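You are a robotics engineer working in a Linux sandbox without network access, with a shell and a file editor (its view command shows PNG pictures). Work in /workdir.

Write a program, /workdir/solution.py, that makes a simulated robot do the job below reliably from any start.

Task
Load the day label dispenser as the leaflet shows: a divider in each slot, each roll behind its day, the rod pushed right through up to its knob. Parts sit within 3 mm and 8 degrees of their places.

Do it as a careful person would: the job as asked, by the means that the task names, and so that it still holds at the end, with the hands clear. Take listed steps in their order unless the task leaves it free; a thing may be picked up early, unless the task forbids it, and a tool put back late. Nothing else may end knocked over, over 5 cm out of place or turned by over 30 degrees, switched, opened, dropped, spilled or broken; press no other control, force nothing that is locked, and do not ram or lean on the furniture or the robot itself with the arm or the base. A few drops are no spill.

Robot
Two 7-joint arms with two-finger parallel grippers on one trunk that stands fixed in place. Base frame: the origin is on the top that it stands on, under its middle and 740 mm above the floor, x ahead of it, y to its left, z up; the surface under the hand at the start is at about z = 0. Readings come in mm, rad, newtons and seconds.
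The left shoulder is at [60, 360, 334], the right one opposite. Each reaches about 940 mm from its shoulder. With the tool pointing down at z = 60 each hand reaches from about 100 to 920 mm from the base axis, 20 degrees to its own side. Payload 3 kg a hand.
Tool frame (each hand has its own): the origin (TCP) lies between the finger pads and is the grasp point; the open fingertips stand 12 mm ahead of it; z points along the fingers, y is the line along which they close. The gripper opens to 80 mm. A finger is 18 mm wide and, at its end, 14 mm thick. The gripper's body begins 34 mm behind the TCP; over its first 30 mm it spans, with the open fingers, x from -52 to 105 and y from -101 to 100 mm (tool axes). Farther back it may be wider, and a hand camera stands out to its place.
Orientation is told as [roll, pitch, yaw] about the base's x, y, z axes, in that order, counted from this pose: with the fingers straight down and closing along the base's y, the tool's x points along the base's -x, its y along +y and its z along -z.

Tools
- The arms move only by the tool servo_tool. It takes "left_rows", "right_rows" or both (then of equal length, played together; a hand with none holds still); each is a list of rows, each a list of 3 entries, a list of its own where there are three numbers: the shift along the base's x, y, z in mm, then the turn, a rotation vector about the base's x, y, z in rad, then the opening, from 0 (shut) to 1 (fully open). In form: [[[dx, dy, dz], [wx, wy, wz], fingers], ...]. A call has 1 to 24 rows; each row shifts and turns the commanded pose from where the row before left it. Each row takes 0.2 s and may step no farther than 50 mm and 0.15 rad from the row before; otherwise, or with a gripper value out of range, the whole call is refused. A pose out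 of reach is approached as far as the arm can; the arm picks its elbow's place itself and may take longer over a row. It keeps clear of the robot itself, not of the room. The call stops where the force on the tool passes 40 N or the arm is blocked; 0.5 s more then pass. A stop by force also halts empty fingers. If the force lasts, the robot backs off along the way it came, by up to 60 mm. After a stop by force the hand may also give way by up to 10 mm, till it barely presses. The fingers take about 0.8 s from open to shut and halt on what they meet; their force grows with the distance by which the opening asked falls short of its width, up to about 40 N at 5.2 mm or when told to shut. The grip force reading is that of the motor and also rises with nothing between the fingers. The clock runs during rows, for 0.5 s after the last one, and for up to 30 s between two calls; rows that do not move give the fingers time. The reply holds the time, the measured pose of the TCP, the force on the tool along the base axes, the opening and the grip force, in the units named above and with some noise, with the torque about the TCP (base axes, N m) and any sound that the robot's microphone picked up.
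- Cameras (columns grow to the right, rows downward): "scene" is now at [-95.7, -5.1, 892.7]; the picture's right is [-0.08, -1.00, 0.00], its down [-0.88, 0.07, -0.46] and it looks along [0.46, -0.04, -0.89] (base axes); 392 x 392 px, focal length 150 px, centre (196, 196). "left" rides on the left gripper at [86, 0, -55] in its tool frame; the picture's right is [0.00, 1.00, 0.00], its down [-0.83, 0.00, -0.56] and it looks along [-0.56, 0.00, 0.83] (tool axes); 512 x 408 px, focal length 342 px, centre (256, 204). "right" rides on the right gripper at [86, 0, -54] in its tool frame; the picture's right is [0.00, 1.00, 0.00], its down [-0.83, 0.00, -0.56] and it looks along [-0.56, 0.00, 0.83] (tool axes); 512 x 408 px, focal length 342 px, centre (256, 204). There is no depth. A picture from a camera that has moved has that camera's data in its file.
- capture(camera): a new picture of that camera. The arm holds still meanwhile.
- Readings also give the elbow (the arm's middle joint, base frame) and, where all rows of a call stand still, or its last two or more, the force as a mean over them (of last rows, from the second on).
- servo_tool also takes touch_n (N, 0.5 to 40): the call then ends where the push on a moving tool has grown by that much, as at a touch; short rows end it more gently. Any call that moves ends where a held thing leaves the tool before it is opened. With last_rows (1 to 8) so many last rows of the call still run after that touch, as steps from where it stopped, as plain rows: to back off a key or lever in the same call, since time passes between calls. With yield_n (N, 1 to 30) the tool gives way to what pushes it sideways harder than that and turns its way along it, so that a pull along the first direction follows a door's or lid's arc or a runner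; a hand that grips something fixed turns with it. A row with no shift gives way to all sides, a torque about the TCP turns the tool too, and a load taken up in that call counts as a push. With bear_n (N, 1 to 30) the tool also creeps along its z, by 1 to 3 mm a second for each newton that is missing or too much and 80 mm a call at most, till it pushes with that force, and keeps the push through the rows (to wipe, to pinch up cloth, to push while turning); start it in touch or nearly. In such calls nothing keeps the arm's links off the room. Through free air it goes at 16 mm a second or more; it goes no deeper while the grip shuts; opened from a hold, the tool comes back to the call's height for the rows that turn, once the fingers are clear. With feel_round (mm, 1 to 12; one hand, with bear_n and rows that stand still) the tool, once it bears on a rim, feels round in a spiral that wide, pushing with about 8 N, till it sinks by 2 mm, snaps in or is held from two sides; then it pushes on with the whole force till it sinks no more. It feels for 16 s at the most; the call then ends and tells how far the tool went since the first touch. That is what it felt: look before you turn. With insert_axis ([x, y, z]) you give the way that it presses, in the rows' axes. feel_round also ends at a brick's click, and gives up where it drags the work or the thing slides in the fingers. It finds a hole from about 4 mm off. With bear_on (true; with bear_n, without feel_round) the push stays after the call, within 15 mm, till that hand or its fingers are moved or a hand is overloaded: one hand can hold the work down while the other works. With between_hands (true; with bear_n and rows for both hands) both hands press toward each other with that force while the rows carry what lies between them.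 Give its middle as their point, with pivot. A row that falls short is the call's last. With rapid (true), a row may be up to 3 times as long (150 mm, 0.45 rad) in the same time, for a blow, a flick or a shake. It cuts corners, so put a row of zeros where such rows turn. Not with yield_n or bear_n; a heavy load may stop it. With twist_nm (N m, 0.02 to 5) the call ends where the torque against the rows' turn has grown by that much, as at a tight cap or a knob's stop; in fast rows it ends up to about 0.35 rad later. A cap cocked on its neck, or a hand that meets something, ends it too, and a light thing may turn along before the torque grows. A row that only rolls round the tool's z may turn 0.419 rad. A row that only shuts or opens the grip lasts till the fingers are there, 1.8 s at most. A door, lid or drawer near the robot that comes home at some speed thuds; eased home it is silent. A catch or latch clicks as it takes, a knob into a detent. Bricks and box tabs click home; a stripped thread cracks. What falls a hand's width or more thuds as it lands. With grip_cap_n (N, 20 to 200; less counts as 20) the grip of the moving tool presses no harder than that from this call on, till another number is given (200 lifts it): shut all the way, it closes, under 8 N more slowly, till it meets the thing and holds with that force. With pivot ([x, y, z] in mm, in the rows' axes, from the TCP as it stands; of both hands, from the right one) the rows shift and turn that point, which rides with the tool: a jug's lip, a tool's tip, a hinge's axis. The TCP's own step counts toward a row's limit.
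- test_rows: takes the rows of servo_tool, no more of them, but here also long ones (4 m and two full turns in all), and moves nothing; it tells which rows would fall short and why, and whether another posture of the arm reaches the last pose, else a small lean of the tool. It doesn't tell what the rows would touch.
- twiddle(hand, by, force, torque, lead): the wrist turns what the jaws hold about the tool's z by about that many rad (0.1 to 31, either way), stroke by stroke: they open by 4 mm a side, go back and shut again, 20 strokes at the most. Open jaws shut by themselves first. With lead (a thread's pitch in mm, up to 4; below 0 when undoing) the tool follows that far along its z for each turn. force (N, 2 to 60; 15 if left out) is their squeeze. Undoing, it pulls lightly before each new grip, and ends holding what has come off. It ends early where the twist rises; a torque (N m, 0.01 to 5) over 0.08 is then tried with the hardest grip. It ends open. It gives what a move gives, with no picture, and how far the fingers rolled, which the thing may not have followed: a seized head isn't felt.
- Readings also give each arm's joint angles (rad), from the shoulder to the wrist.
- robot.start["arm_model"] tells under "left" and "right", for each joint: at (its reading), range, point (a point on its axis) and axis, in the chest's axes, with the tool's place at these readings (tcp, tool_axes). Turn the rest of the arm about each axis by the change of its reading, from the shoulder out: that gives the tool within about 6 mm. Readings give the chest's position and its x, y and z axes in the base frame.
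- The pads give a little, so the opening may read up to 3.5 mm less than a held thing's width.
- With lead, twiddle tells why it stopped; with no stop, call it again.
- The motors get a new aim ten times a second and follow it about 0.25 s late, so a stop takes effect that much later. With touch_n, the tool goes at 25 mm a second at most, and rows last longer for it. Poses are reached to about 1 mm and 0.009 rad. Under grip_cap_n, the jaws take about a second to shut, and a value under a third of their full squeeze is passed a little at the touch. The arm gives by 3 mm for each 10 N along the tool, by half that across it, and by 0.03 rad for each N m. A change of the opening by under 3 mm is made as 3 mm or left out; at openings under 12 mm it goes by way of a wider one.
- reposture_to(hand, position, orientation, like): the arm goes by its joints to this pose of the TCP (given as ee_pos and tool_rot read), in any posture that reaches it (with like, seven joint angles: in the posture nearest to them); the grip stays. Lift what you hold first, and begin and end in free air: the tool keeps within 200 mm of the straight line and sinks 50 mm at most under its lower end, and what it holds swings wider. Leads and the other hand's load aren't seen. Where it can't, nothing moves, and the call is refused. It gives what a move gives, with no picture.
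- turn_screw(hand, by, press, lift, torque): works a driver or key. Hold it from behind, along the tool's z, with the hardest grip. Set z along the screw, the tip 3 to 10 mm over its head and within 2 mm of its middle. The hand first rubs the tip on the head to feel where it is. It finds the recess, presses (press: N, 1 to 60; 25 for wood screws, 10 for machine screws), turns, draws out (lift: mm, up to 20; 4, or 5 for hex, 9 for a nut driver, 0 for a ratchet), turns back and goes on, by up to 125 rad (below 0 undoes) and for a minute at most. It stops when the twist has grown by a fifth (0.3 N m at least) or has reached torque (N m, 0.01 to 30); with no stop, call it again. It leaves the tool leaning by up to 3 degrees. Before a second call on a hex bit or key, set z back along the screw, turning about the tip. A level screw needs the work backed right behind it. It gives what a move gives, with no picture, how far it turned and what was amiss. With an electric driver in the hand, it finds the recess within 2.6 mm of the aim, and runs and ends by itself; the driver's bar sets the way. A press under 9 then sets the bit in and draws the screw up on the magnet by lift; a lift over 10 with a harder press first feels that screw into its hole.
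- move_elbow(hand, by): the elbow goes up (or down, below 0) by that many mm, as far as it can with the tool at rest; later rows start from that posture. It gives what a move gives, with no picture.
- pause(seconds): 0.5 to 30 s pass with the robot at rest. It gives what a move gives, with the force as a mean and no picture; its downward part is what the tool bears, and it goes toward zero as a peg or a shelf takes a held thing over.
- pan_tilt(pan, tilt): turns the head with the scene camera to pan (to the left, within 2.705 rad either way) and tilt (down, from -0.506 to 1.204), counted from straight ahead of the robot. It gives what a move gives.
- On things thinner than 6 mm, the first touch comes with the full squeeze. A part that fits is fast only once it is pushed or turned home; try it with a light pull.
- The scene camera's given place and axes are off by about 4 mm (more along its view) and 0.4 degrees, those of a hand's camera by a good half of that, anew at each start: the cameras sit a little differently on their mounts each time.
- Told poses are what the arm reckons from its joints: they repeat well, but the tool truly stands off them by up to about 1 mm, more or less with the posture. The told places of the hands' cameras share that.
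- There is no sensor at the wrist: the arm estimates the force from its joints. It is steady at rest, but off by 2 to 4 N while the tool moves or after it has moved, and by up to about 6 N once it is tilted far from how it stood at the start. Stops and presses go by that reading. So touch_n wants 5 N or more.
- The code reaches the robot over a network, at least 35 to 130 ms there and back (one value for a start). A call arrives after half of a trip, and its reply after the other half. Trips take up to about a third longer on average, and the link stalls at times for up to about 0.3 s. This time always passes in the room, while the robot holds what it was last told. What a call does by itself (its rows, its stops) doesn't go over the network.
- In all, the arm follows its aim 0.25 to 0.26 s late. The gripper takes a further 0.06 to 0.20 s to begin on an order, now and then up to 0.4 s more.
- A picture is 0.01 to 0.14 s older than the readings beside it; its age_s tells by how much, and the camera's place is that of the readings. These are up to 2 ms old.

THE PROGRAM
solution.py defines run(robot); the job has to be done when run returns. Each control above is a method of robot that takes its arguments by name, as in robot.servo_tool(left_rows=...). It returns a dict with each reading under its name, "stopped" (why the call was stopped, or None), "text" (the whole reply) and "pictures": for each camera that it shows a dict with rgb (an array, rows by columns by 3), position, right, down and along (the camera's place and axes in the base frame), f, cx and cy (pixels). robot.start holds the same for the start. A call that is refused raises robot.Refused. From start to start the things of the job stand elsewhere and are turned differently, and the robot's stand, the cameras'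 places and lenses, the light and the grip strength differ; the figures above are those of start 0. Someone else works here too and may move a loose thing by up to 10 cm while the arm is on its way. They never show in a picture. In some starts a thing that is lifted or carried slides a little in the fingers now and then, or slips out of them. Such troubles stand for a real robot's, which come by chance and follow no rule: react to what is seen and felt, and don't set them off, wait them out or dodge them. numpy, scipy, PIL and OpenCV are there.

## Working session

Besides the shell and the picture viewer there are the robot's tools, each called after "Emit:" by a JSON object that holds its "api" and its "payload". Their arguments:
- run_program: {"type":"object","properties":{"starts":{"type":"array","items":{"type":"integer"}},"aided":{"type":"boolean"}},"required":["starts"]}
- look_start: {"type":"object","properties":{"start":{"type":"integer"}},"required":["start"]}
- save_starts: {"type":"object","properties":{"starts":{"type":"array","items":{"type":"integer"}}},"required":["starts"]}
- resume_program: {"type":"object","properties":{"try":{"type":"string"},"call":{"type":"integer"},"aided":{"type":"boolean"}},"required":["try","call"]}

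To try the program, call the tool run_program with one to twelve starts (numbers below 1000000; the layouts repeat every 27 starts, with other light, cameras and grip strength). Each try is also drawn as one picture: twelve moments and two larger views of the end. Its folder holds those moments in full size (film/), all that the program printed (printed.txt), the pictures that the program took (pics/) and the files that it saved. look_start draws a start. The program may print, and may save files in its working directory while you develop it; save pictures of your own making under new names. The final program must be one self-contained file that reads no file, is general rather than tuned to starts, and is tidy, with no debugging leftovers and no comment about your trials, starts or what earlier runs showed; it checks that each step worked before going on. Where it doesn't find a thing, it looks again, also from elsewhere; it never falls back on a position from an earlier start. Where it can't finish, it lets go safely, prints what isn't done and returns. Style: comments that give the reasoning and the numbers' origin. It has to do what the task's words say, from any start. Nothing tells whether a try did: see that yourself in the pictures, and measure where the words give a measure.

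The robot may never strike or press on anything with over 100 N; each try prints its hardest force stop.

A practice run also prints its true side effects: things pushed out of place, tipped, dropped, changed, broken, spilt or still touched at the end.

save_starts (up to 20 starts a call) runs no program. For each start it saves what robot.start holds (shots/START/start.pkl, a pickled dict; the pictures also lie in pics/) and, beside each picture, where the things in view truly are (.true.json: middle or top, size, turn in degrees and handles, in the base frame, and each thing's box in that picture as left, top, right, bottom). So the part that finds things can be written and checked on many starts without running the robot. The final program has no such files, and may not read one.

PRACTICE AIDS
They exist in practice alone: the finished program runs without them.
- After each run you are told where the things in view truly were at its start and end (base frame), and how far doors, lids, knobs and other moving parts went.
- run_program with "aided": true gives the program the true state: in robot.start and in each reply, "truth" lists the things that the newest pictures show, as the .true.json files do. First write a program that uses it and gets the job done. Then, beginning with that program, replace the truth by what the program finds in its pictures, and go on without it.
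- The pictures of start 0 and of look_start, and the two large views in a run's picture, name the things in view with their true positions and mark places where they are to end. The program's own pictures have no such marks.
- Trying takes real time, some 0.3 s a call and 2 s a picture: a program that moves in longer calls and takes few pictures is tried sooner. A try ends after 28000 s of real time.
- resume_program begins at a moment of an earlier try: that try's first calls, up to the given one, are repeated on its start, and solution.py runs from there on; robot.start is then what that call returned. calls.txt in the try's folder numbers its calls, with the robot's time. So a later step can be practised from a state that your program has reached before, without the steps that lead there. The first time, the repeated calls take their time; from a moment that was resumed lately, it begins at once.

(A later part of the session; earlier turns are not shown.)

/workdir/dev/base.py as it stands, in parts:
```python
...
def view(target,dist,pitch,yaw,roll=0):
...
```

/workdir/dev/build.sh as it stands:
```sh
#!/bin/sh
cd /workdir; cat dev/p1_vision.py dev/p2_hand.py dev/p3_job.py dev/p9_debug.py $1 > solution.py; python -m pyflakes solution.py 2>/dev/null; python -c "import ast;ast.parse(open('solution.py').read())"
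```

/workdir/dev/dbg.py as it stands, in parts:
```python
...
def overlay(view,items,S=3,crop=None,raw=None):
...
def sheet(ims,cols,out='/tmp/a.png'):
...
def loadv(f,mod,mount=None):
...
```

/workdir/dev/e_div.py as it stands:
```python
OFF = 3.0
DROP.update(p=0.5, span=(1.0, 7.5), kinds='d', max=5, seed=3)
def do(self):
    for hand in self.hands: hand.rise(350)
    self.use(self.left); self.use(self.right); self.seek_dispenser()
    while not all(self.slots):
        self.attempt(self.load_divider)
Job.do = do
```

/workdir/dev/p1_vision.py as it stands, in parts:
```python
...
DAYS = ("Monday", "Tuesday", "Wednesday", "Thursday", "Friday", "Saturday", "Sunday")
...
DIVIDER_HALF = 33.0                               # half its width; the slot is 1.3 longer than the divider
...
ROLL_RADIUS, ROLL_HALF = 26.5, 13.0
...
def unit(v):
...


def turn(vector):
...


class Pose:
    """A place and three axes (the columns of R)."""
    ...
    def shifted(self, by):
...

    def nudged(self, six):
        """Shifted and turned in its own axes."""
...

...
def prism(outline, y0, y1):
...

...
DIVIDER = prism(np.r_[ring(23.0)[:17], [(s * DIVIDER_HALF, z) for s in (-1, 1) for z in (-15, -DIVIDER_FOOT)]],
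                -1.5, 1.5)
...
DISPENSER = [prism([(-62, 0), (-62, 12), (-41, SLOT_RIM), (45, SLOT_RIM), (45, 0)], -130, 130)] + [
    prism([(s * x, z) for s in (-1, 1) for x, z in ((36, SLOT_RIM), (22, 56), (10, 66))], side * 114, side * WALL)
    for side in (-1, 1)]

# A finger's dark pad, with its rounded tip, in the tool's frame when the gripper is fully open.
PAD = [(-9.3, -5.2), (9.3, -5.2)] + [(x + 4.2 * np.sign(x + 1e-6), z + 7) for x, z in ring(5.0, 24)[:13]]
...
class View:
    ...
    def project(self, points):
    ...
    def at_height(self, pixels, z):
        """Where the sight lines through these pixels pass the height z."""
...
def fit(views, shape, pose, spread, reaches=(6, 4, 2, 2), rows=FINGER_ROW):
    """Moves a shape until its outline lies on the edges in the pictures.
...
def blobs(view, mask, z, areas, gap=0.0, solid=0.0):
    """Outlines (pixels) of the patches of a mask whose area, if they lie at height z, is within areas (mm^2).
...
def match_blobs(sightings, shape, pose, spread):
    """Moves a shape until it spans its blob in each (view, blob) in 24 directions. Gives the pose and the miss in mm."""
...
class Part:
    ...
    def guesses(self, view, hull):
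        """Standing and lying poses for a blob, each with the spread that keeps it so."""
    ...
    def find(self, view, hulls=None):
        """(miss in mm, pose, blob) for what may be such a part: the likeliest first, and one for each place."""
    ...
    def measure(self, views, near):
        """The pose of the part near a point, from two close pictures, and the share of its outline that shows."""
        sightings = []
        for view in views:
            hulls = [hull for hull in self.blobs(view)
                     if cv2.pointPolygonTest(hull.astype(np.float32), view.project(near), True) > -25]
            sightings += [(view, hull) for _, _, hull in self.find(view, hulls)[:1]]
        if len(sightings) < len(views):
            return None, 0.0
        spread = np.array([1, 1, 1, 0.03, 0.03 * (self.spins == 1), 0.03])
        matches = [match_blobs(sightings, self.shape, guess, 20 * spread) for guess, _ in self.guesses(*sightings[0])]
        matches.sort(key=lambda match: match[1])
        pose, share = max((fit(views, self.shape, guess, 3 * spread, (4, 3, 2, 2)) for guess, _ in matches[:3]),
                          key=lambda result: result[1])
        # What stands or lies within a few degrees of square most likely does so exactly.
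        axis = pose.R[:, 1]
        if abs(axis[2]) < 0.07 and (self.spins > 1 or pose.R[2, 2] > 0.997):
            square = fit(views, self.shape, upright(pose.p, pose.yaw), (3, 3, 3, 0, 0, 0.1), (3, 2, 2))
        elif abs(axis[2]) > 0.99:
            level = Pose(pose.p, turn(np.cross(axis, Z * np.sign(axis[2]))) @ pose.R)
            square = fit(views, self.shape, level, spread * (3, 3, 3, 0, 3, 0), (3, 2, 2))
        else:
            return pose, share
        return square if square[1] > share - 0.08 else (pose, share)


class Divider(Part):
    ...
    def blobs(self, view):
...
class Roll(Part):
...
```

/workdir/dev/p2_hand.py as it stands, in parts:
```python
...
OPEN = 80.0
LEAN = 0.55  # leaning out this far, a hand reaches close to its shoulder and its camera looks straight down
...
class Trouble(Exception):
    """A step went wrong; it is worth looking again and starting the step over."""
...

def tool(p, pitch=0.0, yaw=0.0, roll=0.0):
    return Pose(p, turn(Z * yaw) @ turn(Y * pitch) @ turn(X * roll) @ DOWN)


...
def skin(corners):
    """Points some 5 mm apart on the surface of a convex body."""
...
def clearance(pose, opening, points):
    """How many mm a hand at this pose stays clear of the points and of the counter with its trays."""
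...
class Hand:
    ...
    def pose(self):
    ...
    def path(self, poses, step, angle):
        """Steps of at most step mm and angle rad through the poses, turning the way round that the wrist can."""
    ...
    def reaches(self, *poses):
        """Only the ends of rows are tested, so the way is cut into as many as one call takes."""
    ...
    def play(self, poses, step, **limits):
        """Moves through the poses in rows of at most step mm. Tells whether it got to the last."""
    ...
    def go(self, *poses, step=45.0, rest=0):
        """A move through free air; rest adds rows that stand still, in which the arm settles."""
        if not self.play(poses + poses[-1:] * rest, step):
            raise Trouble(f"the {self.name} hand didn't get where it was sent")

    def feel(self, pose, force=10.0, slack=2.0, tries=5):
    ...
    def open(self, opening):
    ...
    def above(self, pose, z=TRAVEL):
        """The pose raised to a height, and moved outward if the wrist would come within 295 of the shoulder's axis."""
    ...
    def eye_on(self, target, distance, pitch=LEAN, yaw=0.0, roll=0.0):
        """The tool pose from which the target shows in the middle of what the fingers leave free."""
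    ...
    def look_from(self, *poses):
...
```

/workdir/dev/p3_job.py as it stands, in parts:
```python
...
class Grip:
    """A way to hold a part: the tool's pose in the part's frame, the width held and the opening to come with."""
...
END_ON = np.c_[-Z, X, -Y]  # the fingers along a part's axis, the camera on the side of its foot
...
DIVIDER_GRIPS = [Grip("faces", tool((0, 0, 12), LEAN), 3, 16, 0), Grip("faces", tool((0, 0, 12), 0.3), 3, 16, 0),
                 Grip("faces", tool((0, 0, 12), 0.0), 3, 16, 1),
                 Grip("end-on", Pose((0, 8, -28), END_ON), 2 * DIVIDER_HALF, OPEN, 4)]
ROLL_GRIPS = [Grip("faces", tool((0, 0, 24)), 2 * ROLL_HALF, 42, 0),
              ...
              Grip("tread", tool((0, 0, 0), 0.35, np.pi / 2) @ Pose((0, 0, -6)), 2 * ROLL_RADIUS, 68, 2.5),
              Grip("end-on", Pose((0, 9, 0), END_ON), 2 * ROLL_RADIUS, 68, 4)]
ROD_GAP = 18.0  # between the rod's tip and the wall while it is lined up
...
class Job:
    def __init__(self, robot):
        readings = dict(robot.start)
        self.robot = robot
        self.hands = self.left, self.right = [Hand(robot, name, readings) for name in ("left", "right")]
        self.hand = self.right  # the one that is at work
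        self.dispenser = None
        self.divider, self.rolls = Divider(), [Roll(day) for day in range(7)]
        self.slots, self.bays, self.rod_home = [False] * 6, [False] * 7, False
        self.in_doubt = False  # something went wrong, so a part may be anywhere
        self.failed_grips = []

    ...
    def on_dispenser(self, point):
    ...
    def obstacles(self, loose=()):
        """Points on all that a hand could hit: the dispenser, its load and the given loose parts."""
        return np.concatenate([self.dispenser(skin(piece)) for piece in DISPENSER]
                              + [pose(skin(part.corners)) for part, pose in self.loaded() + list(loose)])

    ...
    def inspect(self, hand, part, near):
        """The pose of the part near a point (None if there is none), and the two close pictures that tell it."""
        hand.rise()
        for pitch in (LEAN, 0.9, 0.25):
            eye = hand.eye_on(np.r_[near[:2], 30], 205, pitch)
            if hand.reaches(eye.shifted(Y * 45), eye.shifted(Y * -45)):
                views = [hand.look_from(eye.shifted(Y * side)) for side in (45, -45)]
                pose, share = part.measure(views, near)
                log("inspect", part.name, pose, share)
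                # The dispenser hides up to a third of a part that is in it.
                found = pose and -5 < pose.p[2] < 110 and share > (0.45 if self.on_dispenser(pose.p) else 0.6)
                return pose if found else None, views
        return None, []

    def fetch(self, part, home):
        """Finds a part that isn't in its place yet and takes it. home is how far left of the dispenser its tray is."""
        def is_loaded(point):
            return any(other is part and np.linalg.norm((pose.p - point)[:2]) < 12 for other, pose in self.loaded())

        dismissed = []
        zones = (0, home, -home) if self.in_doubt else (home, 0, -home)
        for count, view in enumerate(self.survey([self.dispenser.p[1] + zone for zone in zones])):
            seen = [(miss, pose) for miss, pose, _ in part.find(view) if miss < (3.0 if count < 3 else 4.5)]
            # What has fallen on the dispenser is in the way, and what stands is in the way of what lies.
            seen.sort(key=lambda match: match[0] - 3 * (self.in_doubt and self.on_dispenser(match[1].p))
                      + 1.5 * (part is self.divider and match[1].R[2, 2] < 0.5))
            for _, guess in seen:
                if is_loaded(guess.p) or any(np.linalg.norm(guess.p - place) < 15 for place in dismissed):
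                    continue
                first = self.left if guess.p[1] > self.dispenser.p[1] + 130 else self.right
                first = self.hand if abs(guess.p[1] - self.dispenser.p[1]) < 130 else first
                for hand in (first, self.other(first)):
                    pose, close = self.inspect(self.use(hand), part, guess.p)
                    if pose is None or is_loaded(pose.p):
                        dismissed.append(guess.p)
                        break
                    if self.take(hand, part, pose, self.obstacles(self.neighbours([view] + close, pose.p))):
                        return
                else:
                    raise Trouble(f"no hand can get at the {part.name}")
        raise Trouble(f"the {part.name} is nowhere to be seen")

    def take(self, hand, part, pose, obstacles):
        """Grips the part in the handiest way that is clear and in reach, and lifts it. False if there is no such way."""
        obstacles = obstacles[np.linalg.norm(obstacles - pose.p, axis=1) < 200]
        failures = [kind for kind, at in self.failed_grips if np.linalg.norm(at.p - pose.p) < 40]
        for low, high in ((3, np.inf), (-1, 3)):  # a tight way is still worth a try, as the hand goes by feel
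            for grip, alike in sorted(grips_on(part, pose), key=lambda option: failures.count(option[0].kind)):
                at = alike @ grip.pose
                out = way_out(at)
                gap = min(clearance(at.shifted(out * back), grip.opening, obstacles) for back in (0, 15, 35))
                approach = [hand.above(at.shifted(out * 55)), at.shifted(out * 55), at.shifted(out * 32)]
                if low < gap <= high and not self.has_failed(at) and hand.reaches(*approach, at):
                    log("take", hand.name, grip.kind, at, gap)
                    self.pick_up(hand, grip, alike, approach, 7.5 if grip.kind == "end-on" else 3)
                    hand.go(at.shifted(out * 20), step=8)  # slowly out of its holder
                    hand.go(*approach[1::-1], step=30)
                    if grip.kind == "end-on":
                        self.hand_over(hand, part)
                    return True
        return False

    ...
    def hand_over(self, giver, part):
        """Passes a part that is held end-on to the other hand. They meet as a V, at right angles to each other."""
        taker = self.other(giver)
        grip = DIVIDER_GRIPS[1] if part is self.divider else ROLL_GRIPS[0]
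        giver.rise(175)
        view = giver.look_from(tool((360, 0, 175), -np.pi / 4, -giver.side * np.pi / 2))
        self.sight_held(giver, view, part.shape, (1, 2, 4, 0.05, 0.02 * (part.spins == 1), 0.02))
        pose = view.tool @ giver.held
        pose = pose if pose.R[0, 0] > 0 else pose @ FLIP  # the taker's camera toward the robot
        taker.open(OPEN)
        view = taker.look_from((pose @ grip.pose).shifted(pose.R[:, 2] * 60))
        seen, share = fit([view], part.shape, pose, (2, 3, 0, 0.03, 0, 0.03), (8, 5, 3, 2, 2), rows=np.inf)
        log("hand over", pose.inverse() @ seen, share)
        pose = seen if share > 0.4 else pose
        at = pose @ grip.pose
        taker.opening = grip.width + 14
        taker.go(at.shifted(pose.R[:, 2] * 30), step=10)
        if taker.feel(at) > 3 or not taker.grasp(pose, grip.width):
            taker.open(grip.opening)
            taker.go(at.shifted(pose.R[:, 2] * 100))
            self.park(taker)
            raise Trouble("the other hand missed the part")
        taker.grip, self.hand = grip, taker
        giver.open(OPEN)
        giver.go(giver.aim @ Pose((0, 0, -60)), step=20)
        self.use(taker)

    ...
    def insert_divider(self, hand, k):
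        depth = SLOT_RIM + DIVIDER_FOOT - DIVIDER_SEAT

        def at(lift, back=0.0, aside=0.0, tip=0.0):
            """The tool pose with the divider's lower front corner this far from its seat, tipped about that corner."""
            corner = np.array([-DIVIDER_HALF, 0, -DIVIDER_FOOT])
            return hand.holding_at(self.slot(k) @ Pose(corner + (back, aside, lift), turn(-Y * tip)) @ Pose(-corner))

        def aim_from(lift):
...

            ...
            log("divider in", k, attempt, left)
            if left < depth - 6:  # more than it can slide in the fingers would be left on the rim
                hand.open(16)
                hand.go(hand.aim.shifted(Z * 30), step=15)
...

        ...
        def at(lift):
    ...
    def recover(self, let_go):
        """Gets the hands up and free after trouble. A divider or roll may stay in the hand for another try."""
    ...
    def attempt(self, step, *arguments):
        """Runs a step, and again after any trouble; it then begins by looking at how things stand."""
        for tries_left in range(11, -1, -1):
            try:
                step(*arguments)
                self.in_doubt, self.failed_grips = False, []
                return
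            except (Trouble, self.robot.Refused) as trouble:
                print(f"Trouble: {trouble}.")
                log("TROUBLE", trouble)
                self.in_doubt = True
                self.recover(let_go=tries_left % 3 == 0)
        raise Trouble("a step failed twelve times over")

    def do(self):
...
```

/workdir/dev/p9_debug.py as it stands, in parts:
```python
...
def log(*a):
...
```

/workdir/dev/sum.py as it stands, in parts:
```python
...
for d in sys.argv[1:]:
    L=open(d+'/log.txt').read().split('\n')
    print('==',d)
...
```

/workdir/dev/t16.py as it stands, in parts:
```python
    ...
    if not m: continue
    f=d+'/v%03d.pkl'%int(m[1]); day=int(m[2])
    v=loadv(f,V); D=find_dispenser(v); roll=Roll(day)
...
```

View /tmp/a.png

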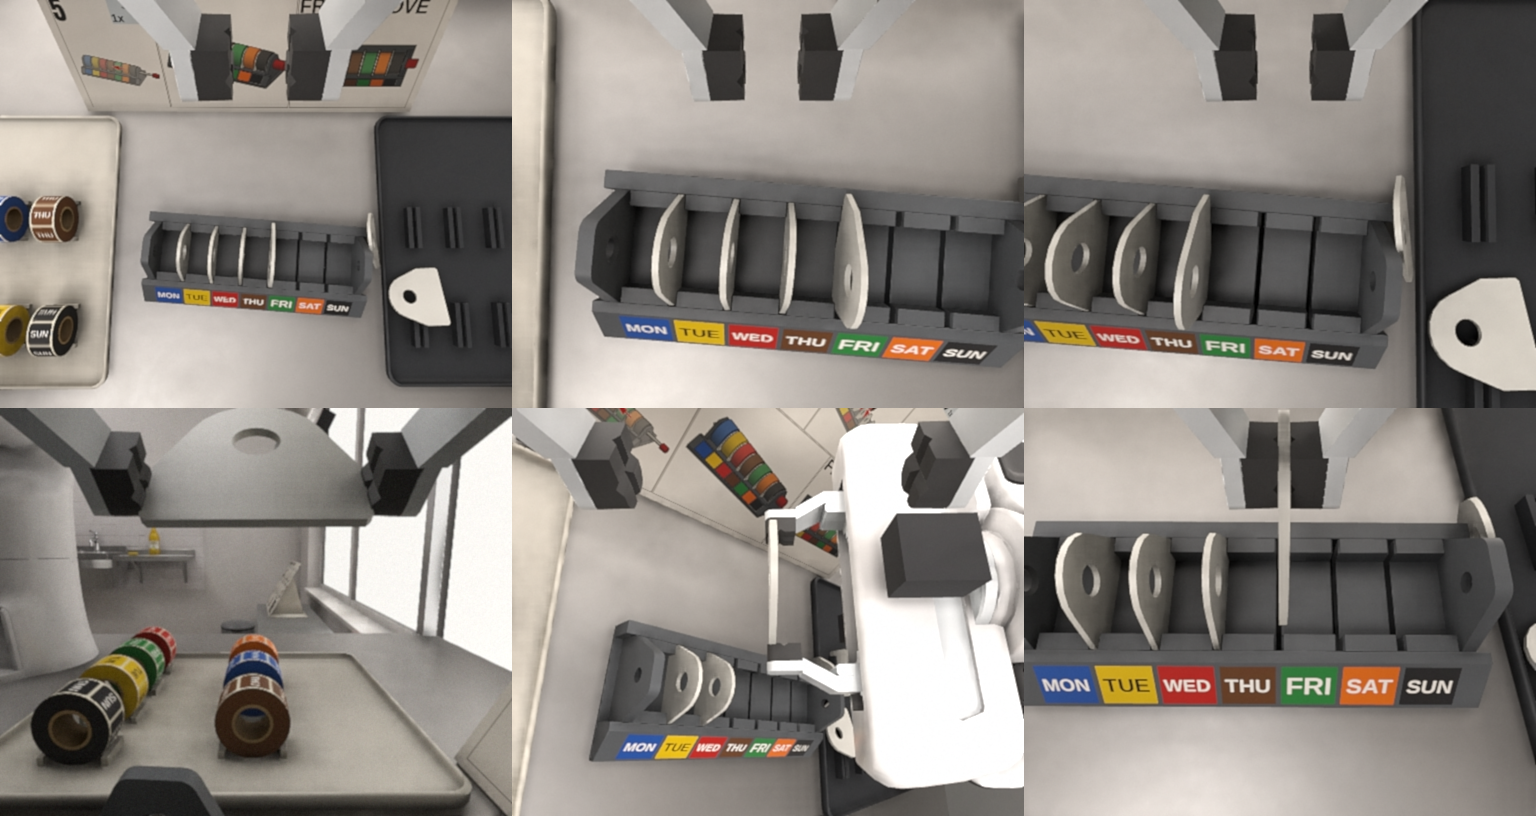

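```bash
cd /workdir && ls runs | tail -30 | tr '\n' ' '; cd dev; cat > t20.py <<'E'
import sys,time,numpy as np
import p1_vision as V
from p1_vision import *
from dbg import *
np.set_printoptions(suppress=True,precision=1,linewidth=200)
R='../runs/029_start2/'
D=Divider(); ims=[]
for a,b,near in ((309,311,(312,-116,55)),(112,114,(332,-232,40)),(119,121,(332,-232,40)),(356,358,(332,-232,40)),(363,365,(332,-232,40))):
    vs=[loadv(R+'v%03d.pkl'%k,V) for k in (a,b)]
    for v in vs:
        hulls=[h for h in D.blobs(v) if cv2.pointPolygonTest(h.astype(np.float32), v.project(np.array(near,float)), True) > -25]
        print('   ',[('%.1f'%m,p.p) for m,p,h in D.find(v,hulls)])
    t=time.time(); pose,share=D.measure(vs,np.array(near,float))
    print(a,None if pose is None else (pose.p,np.degrees(Rotation.from_matrix(pose.R).as_rotvec())),share,time.time()-t)
    for v in vs: ims.append(overlay(v,[(D.shape,pose,280)] if pose else [],1))
sheet(ims,4)
E
python t20.py
```

```text
015_start2 015_start3 015_start7 016_start0 016_start1 016_start2 016_start4 016_start5 016_start8 017_start17 017_start18 018_start18 019_start17 020_start18 021_start18 022_start17 023_start11 023_start13 023_start19 023_start8 024_start0 024_start15 024_start21 025_start13 026_start11 027_start13 028_start11 029_start14 029_start2 029_start20     [('4.0', array([ 309.6, -121. ,   45. ]))]
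    []
309 None 0.0 0.042923688888549805
    [('4.1', array([ 337.9, -230.5,   45. ]))]
    [('2.5', array([ 331.1, -235.6,   45. ]))]
112 (array([ 331.6, -229.2,   37.1]), array([-18.1,  -1.3,   0.7])) 0.5780346820809249 0.2815690040588379
    [('2.9', array([ 336.6, -233.5,   45. ]))]
    [('2.6', array([ 333. , -236.2,   45. ]))]
119 (array([ 334.7, -232.4,   44.8]), array([   6.1,  -15.7, -177. ])) 0.375 0.27890920639038086
    [('1.5', array([ 332.7, -235.8,   45. ]))]
    [('2.8', array([ 332. , -235.6,   45. ]))]
356 (array([ 332.4, -231.3,   41.7]), array([  -3.6,  -27.2, -173.1])) 0.5 0.23099303245544434
    [('2.0', array([ 335.2, -235. ,   45. ]))]
    [('2.7', array([ 333.8, -236.4,   45. ]))]
363 (array([ 334.7, -233.6,   45.6]), array([-13.3,   5. ,   3.4])) 0.43859649122807015 0.29213881492614746
```

View /tmp/a.png

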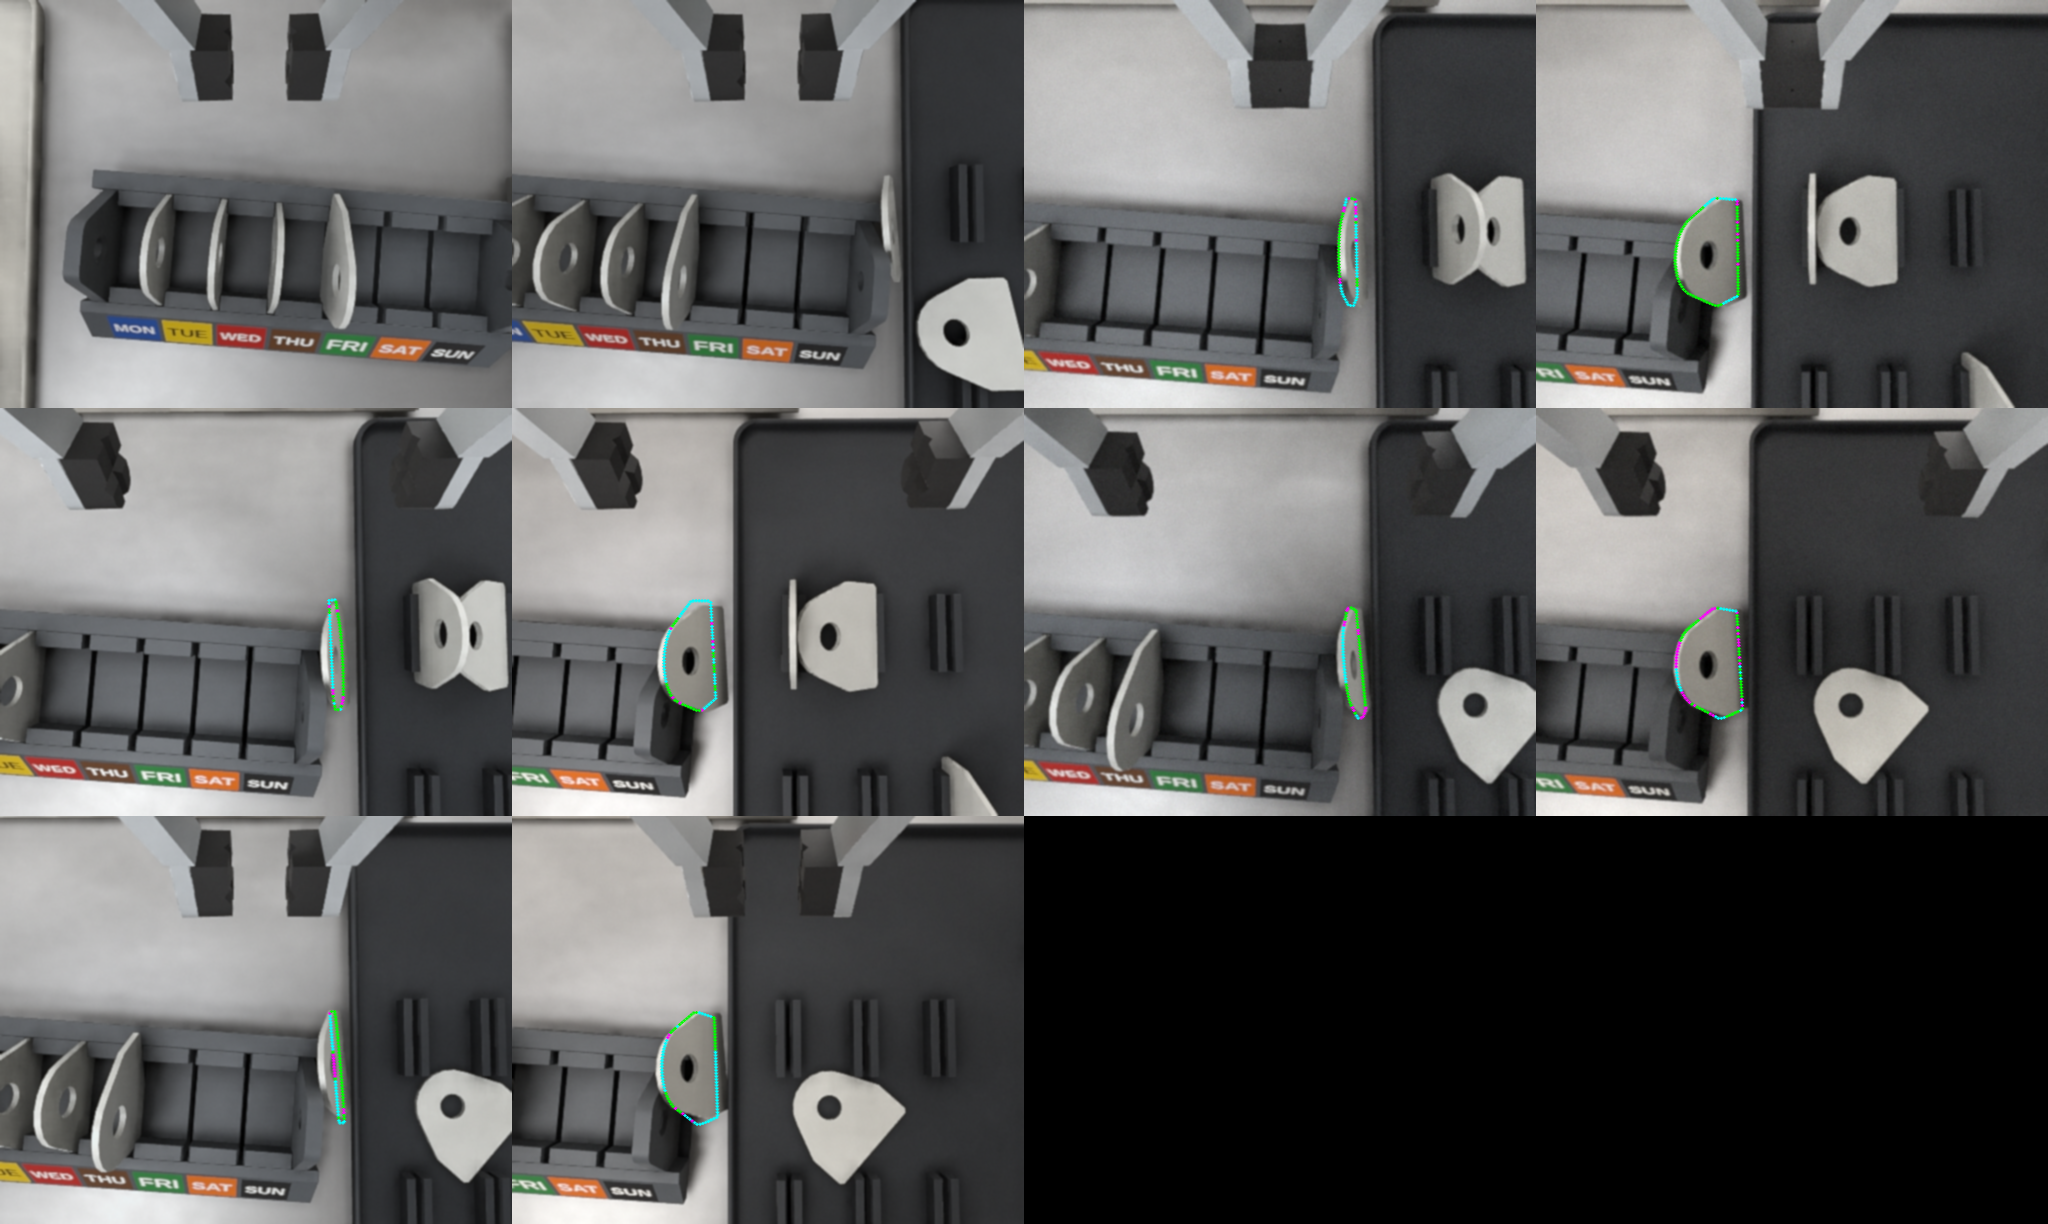

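```bash
cd /workdir/dev && python - <<'E'
import re
s=open('p1_vision.py').read()
old=s[s.index("        if len(sightings) < len(views):\n"):s.index("        # What stands or lies within a few degrees")]
new='''        if not sightings:
            return None, 0.0
        spread = np.array([1, 1, 1, 0.03, 0.03 * (self.spins == 1), 0.03])
        matches = [match_blobs(sightings, self.shape, guess, 20 * spread) for guess, _ in self.guesses(*sightings[0])]
        matches.sort(key=lambda match: match[1])
        pose, share = max((fit(views, self.shape, guess, 3 * spread, (4, 3, 2, 2)) for guess, _ in matches[:3]),
                          key=lambda result: result[1])
        # A part that leans somewhere gives poor blobs, so the fit is begun again from all round the best so far.
        for jolt in np.random.default_rng(0).normal(size=(60, 6)) * spread * (4, 4, 6, 6, 9, 4):
            if share > 0.66:
                break
            other, other_share = fit(views, self.shape, pose.nudged(jolt), 4 * spread, (10, 6, 4, 3, 2, 2))
            if other_share > share and np.linalg.norm((other.p - near)[:2]) < 25:
                pose, share = other, other_share
'''
s=s.replace(old,new)
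open('p1_vision.py','w').write(s)
E
python t20.py | grep -v '^   '
cat >> t20.py <<'E'
print('unsigned')
Divider.shape=staticmethod(lambda eye:[(DIVIDER,None)]); ims=[]
for a,b,near in ((309,311,(312,-116,55)),(112,114,(332,-232,40)),(119,121,(332,-232,40)),(356,358,(332,-232,40)),(363,365,(332,-232,40))):
    vs=[loadv(R+'v%03d.pkl'%k,V) for k in (a,b)]
    t=time.time(); pose,share=D.measure(vs,np.array(near,float))
    print(a,None if pose is None else (pose.p,np.degrees(Rotation.from_matrix(pose.R).as_rotvec())),share,time.time()-t)
E
python t20.py | grep -v '^   ' | tail -6
```

```text
309 (array([ 306.5, -115.1,   55.9]), array([ -1.1, -26.7,  -4.3])) 0.8391959798994975 0.6601729393005371
112 (array([ 332.8, -232.8,   39.6]), array([-29.3,   2.8,   0.7])) 0.6335078534031413 1.8045783042907715
119 (array([ 333.2, -230.5,   38.5]), array([   4.6,  -30.2, -173.9])) 0.6514285714285715 1.7923452854156494
356 (array([ 331.7, -231. ,   38.8]), array([   0.1,  -37.1, -171.6])) 0.7934782608695652 0.2631697654724121
363 (array([ 333.2, -230.5,   37.4]), array([-20.7,  -2.6,   4.6])) 0.6628571428571428 0.5538027286529541
unsigned
309 (array([ 306.5, -115.1,   55.9]), array([ -1.2, -26.7,  -4.2])) 0.8484848484848485 1.4191393852233887
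112 (array([ 331. , -231. ,   37.7]), array([-23.3,  -0.9,   3.2])) 0.8555555555555555 0.3003203868865967
119 (array([ 333.3, -233.3,   43. ]), array([-14.9,  -0.5,   2.9])) 0.7076023391812866 0.29759740829467773
356 (array([ 330.8, -231.9,   39.3]), array([   4.7,  -26.6, -172.9])) 0.6971428571428572 0.22064614295959473
363 (array([ 334.5, -234. ,   43.5]), array([-25.7,  -2.3,   3.3])) 0.6881720430107527 0.4121377468109131
```

```bash
cd /workdir/dev && cat > t21.py <<'E'
# re-measure all inspections of earlier runs that were not plain, against the truth
import sys,time,re,glob,numpy as np
import p1_vision as V
from p1_vision import *
from dbg import *
np.set_printoptions(suppress=True,precision=1,linewidth=200)
for R in sys.argv[1:]:
    for l in open(R+'/log.txt'):
        m=re.match(r'\[(\d+) \d+s\] inspect (divider|\w+ roll) (.*) ([\d.]+)$',l.strip())
        if not m or float(m[4])>0.66: continue
        k=int(m[1]); part=Divider() if m[2]=='divider' else Roll(DAYS.index(m[2].split()[0]))
        vs=[loadv(R+'/v%03d.pkl'%j,V) for j in (k-2,k)]
        near=np.mean([v.at_height(v.centre+(0,-0.15*v.f),30) for v in vs],0)
        t=time.time(); pose,share=part.measure(vs,near)
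        out=''
        if pose is not None:
            c=pose(part.corners); c=(c.min(0)+c.max(0))/2
            T=[x for x in vs[1].d['truth'] if ('divider' in x['name'] and 'tray' not in x['name'] if m[2]=='divider' else m[2].split()[0].lower() in x['name'])]
            b=min(T,key=lambda x:np.linalg.norm(c-x['centre'])) if T else None
            out='%s err %s'%(pose.p, None if b is None else (c-b['centre'],b['tilt']))
        print(R[-11:],k,m[2][:7],'was',m[4],'now %.2f'%share,out,'%.1fs'%(time.time()-t))
E
python t21.py ../runs/02[3-9]_*
```

```text
023_start11 15 divider was 0.65 now 0.65 [ 231.3 -195.6   46.7] err (array([-0.7, -0.6,  1.7]), 0) 0.3s
023_start11 154 divider was 0.66 now 0.66 [ 231.6 -246.7   46.7] err (array([-0.4, -0.7,  1.7]), 0) 0.3s
/023_start8 41 divider was 0.65 now 0.65 [ 346.4 -394.8   46.7] err (array([-0.6,  0.2,  1.7]), 0) 0.4s
/023_start8 67 divider was 0.66 now 0.66 [ 231.5 -395.    46.5] err (array([-0.5,  0. ,  1.5]), 0) 0.2s
/023_start8 93 divider was 0.65 now 0.65 [ 231.6 -344.6   47.1] err (array([-0.4,  0.4,  2.1]), 0) 0.3s
/023_start8 119 divider was 0.65 now 0.65 [ 231.5 -294.7   47. ] err (array([-0.5,  0.3,  2. ]), 0) 0.3s
024_start21 15 divider was 0.66 now 0.66 [ 231.3 -294.8   46.6] err (array([-0.7,  0.2,  1.6]), 0) 0.3s
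024_start21 41 divider was 0.65 now 0.65 [ 346.3 -345.2   46.6] err (array([-0.7, -0.2,  1.6]), 0) 0.3s
025_start13 128 Tuesday was 0.49 now 0.83 [274.2   6.1  15.5] err (array([0.2, 0.1, 2.5]), 90) 0.4s
026_start11 116 Tuesday was 0.65 now 0.65 [184.5 281.8  31.4] err (array([-0.5, -0.2,  0.4]), 138) 0.2s
/029_start2 114 divider was 0.58 now 0.63 [ 332.8 -232.8   39.6] err (array([-0.4, -2.2,  0.9]), 23) 1.8s
/029_start2 121 divider was 0.38 now 0.65 [ 333.2 -230.5   38.5] err (array([ 2.9,  0.4, -0.7]), 23) 1.7s
/029_start2 311 divider was 0.00 now 0.84 [ 306.5 -115.1   55.9] err (array([10. , -0.1, -6.3]), 27) 0.6s
/029_start2 339 divider was 0.00 now 0.83 [ 304.6 -115.2   57.1] err (array([ 7.9, -0.1, -5. ]), 27) 0.8s
/029_start2 358 divider was 0.50 now 0.79 [ 331.7 -231.    38.8] err (array([ 0.2, -0.8,  0.3]), 24) 0.3s
/029_start2 365 divider was 0.44 now 0.66 [ 333.2 -230.5   37.4] err (array([ 2.8, -0. , -1.6]), 24) 0.5s
/029_start2 381 divider was 0.00 now 0.00  0.0s
/029_start2 391 divider was 0.18 now 0.31 [ 218.1  132.3 -295.8] err (array([-103.4,  146.8, -343.2]), 0) 1.7s
/029_start2 396 divider was 0.00 now 0.00  0.0s
/029_start2 401 divider was 0.00 now 0.00  0.0s
/029_start2 410 divider was 0.00 now 0.00  0.0s
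/029_start2 446 divider was 0.00 now 0.83 [ 304.6 -115.    57.2] err (array([ 8. ,  0.1, -5.1]), 27) 0.9s
/029_start2 465 divider was 0.00 now 0.62 [ 331.2 -230.3   38.5] err (array([ 1.2,  0.1, -0.6]), 24) 1.8s
/029_start2 475 divider was 0.00 now 0.86 [452.  278.4  -0.8] err (array([129.8, 281.9, -47.4]), 0) 0.4s
/029_start2 491 divider was 0.00 now 0.19 [ 334.6 -571.2  107.8] err (array([  33. , -238.1,  111.9]), 90) 2.0s
029_start20 64 divider was 0.66 now 0.66 [ 232.3 -394.8   45.9] err (array([0.3, 0.2, 0.9]), 0) 0.2s
029_start20 175 divider was 0.00 now 0.47 [ 458.6 -533.    34. ] err (array([  90.4, -275.9,   29.4]), 66) 1.8s
029_start20 184 divider was 0.66 now 0.66 [ 347.3 -294.9   46.3] err (array([0.3, 0.1, 1.3]), 0) 0.3s
```

```bash
cd /workdir/dev && cat > t22.py <<'E'
import sys,time,numpy as np
import p1_vision as V
from p1_vision import *
from dbg import *
D=Divider(); ims=[]
for R,k in (('029_start2',475),('029_start20',175)):
    vs=[loadv('../runs/'+R+'/v%03d.pkl'%j,V) for j in (k-2,k)]
    near=np.mean([v.at_height(v.centre+(0,-0.15*v.f),30) for v in vs],0)
    pose,share=D.measure(vs,near)
    for v in vs: ims.append(overlay(v,[(D.shape,pose,280)] if pose else [],1))
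sheet(ims,2)
E
python t22.py
```

```text
(no output)
```

View /tmp/a.png

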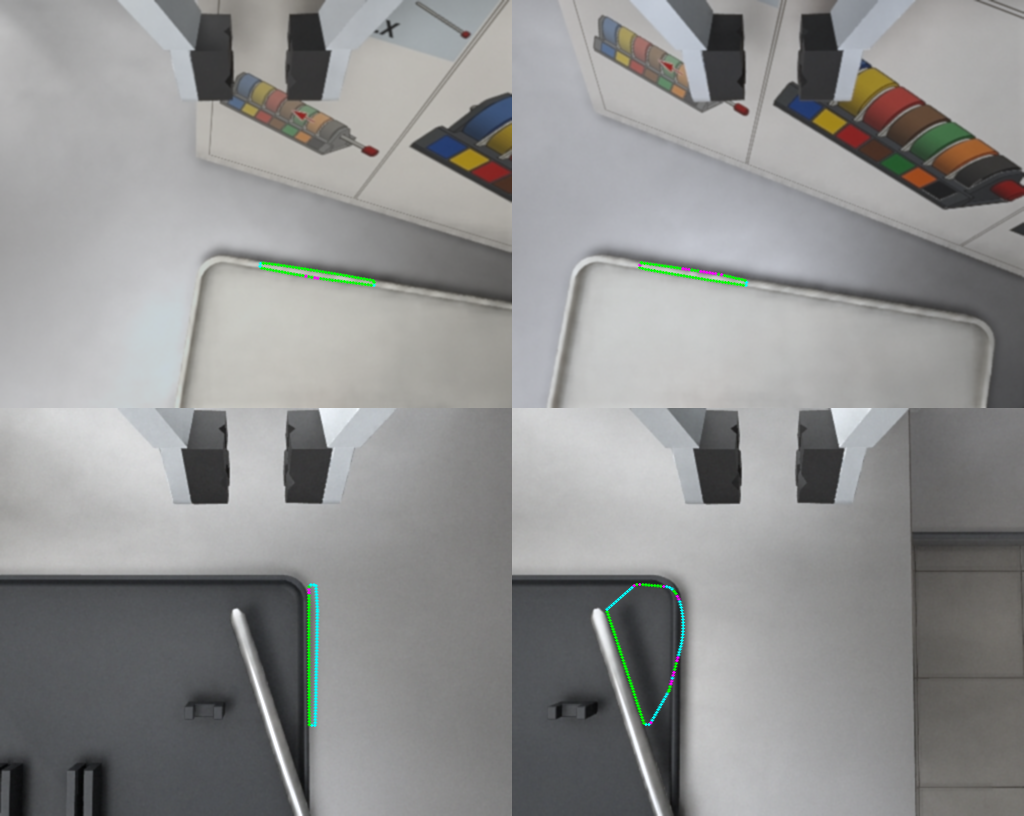

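```bash
cd /workdir && grep -h -B1 -A6 "hand over" runs/029_start14/log.txt runs/029_start20/log.txt | grep -v '!\|dispenser' | cut -c1-110 | head -40; grep -h "divider in" runs/02[34]*/log.txt | awk '{print $(NF-1), int($NF)}' | sort | uniq -c; grep -h "stopped in" runs/029_start2/log.txt | cut -d'(' -f2- | cut -c1-70 | sed 's/[0-9]* N/N/' | sort | uniq -c; grep -h "stopped" runs/0[12]*/log.txt | grep -v "force on the tool" | cut -c1-140 | tail -5
```

```text
[219 246s] held <[ 0.95  1.36 -2.65] [0.32 0.7  1.3 ]> 0.27
[222 250s] hand over <[-3.11  2.55  0.  ] [3.53 0.   4.3 ]> 0.77
[230 264s] held <[-1.99 -1.23  0.  ] [ 0.   -0.   -0.13]> 0.95
[232 268s] divider in 5 0 2.17
      8 0 2
      4 0 28
     25 0 3
      5 0 4
      1 1 2
      3 1 3
      8 left hand): the force on the tool changed by as much as was asked; the
      6 left hand): the force on the tool passed its limit at N (the readin
      6 right hand): the force on the tool changed by as much as was asked; th
      5 right hand): the force on the tool passed its limit at N (the readi
[150 186s]    ! ['stopped in row 3 (left hand): the held thing left the tool; the commanded pose is now the '] [-1.0, 1.3, 0.5] [244.2, 302.
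[188 227s]    ! ['stopped in row 1 (left hand): the held thing left the tool; the commanded pose is now the '] [2.5, -1.1, -0.3] [370.2, 137
[443 479s]    ! ['heard: thud, thud', 'stopped in row 6 (right hand): the held thing left the tool; the commanded pose is now the'] [-2.5, 0
[472 511s]    ! ['stopped in row 9 (right hand): the held thing left the tool; the commanded pose is now the'] [-1.7, 0.0, -0.7] [354.9, -16
[478 520s]    ! ['stops so far: 2, the hardest at 42 N', 'stopped in row 6 (right hand): the arm was blocked (hand on something outside); th
```

```bash
cd /workdir/dev && python - <<'E'
def sub(f, old, new):
    s=open(f).read(); assert s.count(old)==1,(f,old,s.count(old)); open(f,'w').write(s.replace(old,new))
sub('p1_vision.py','''# A finger's dark pad''','''# The leaflet stands like a tent along the back of the work place, 265 high, and tips or slides at a touch.
LEAFLET = prism([(497, 0), (590, 270), (600, 270)], -330, 250)

# A finger's dark pad''')
sub('p2_hand.py','''def tool(p, pitch''','''class Bumped(Trouble):
    pass


def tool(p, pitch''')
sub('p2_hand.py','''        if not self.play(poses + poses[-1:] * rest, step):
            raise Trouble(f"the {self.name} hand didn't get where it was sent")
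''','''        way = [self.aim] + self.path(poses, step, 0.14)
        if self.play(poses + poses[-1:] * rest, step):
            return
        if not self.readings["stopped"]:
            raise Trouble(f"the {self.name} hand didn't get where it was sent")
        # Only the way it came is known to be free.
        passed = np.argmin([np.linalg.norm(pose.p - self.aim.p) for pose in way])
        self.play(way[:passed][:-4:-1], step)
        raise Bumped(f"the {self.name} hand ran into something")
''')
sub('p3_job.py','''                 Grip("end-on", Pose((0, 8, -28), END_ON), 2 * DIVIDER_HALF, OPEN, 4)]''',
'''                 *(Grip("end-on", Pose((0, 8, -28), END_ON @ turn(Y * lean)), 2 * DIVIDER_HALF, OPEN, 4 + 3 * abs(lean))
                   for lean in (0.0, 0.3, -0.3))]''')
sub('p3_job.py','''              Grip("end-on", Pose((0, 9, 0), END_ON), 2 * ROLL_RADIUS, 68, 4)]''',
'''              *(Grip("end-on", Pose((0, 9, 0), END_ON @ turn(Y * lean)), 2 * ROLL_RADIUS, 68, 4 + 3 * lean)
                for lean in (0.0, 0.3))]''')
sub('p3_job.py','''        """Points on all that a hand could hit: the dispenser, its load and the given loose parts."""
        return np.concatenate([self.dispenser(skin(piece)) for piece in DISPENSER]''',
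'''        """Points on all that a hand could hit: the leaflet, the dispenser, its load and the given loose parts."""
        return np.concatenate([self.leaflet] + [self.dispenser(skin(piece)) for piece in DISPENSER]''')
sub('p3_job.py','''        self.dispenser = None
''','''        self.dispenser, self.leaflet = None, skin(LEAFLET)
''')
sub('p3_job.py','''        for pitch in (LEAN, 0.9, 0.25):
            eye = hand.eye_on(np.r_[near[:2], 30], 205, pitch)
            if hand.reaches(eye.shifted(Y * 45), eye.shifted(Y * -45)):
                views = [hand.look_from(eye.shifted(Y * side)) for side in (45, -45)]
                pose, share = part.measure(views, near)
                log("inspect", part.name, pose, share)
                # The dispenser hides up to a third of a part that is in it.
                found = pose and -5 < pose.p[2] < 110 and share > (0.45 if self.on_dispenser(pose.p) else 0.6)
                return pose if found else None, views
''','''        # Two views in line with a tray's rim could both take it for a fallen divider's edge.
        aside = np.array([20 * self.in_doubt, 45, 0])
        for pitch in (LEAN, 0.9, 0.25, 0.0):
            eyes = [hand.eye_on(np.r_[near[:2], 30], 205, pitch).shifted(side * aside) for side in (1, -1)]
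            if all(clearance(eye, OPEN, self.leaflet) > 15 for eye in eyes) and hand.reaches(*eyes):
                views = [hand.look_from(eye) for eye in eyes]
                pose, share = part.measure(views, near)
                log("inspect", part.name, pose, share)
                # The dispenser hides up to a third of a part that is in it.
                found = (pose and -8 < pose(part.corners)[:, 2].min() < 80
                         and share > (0.5 if self.on_dispenser(pose.p) else 0.58))
                return pose if found else None, views
''')
sub('p3_job.py','''            seen = [(miss, pose) for miss, pose, _ in part.find(view) if miss < (3.0 if count < 3 else 4.5)]
''','''            # At first only clear matches count, and only those seen from above, where neighbours don't overlap.
            most, aside = (3.0, 150) if count < len(zones) else (4.5, 400)
            seen = [(miss, pose) for miss, pose, _ in part.find(view)
                    if miss < most and abs(pose.p[1] - view.camera.p[1]) < aside and pose.p[0] < LEAFLET[0, 0]]
''')
sub('p3_job.py','''match[0] - 3 * (self.in_doubt and self.on_dispenser(match[1].p))
                      + 1.5 * (part''','''match[0] - 10 * (self.in_doubt and self.on_dispenser(match[1].p))
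                      + 5 * (part''')
sub('p3_job.py','''                approach = [hand.above(at.shifted(out * 55)), at.shifted(out * 55), at.shifted(out * 32)]
''','''                # Among fallen parts the hand goes by feel from higher up.
                approach = [hand.above(at.shifted(out * 55)), at.shifted(out * 55)] + [at.shifted(out * 32)] * (not self.in_doubt)
''')
sub('p3_job.py','''grip = DIVIDER_GRIPS[1] if part''','''grip = DIVIDER_GRIPS[0] if part''')
sub('p3_job.py','''            if left < depth - 6:  # more than it can slide in the fingers would be left on the rim
''','''            if left < 11:  # the arm gives by 4; a divider that jams askew leaves 13, one on the rim 28
''')
sub('p3_job.py','''        for tries_left in range(11, -1, -1):
            try:
                step(*arguments)
                self.in_doubt, self.failed_grips = False, []
                return
            except (Trouble, self.robot.Refused) as trouble:
                print(f"Trouble: {trouble}.")
                log("TROUBLE", trouble)
                self.in_doubt = True
                self.recover(let_go=tries_left % 3 == 0)
        raise Trouble("a step failed twelve times over")
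''','''        patience = 12
        while patience > 0:
            try:
                step(*arguments)
                self.in_doubt, self.failed_grips = False, []
                return
            except (Trouble, self.robot.Refused) as trouble:
                print(f"Trouble: {trouble}.")
                log("TROUBLE", trouble)
                self.in_doubt = True
                patience -= 4 if isinstance(trouble, Bumped) else 1  # what is in the way shouldn't be hit over and over
                self.recover(let_go=patience % 3 == 0 or patience < 0)
        raise Trouble("a step failed time after time")
''')
E
cd .. && sh dev/build.sh dev/e_div.py; python - <<'E'
import sys; sys.path.insert(0,'dev')
exec(open('dev/p1_vision.py').read()+open('dev/p2_hand.py').read())
import time; t=time.time(); P=skin(LEAFLET); print(len(P),time.time()-t)
lens=Pose((86,0,-55),np.array([[0,1,0],[-.83,0,-.56],[-.56,0,.83]]).T)
for x in (357,400,420,440,460,480,495):
    out=[]
    for pitch in (LEAN,.9,.25,0):
        sight=tool((0,0,0),pitch).R@lens.R@unit(np.array([0,-.15,1]))
        e=tool(np.array([x+20,0,30])-205*sight,pitch)@Pose(-lens.p)
        t=time.time(); out.append((int(clearance(e,80,P)),e.p.round()[[0,2]].tolist()))
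    print(x,out,time.time()-t)
E
```

```text
7086 0.027217626571655273
357 [(6, [443.0, 142.0]), (-32, [478.0, 113.0]), (86, [407.0, 157.0]), (122, [375.0, 160.0])] 0.003444671630859375
400 [(-30, [486.0, 142.0]), (-14, [521.0, 113.0]), (50, [450.0, 157.0]), (91, [418.0, 160.0])] 0.0033843517303466797
420 [(-47, [506.0, 142.0]), (-16, [541.0, 113.0]), (31, [470.0, 157.0]), (75, [438.0, 160.0])] 0.003390073776245117
440 [(-42, [526.0, 142.0]), (-19, [561.0, 113.0]), (14, [490.0, 157.0]), (60, [458.0, 160.0])] 0.0033490657806396484
460 [(-31, [546.0, 142.0]), (-19, [581.0, 113.0]), (-3, [510.0, 157.0]), (45, [478.0, 160.0])] 0.0033888816833496094
480 [(-14, [566.0, 142.0]), (-8, [601.0, 113.0]), (-19, [530.0, 157.0]), (30, [498.0, 160.0])] 0.003385782241821289
495 [(-16, [581.0, 142.0]), (2, [616.0, 113.0]), (-19, [545.0, 157.0]), (20, [513.0, 160.0])] 0.0034096240997314453
```

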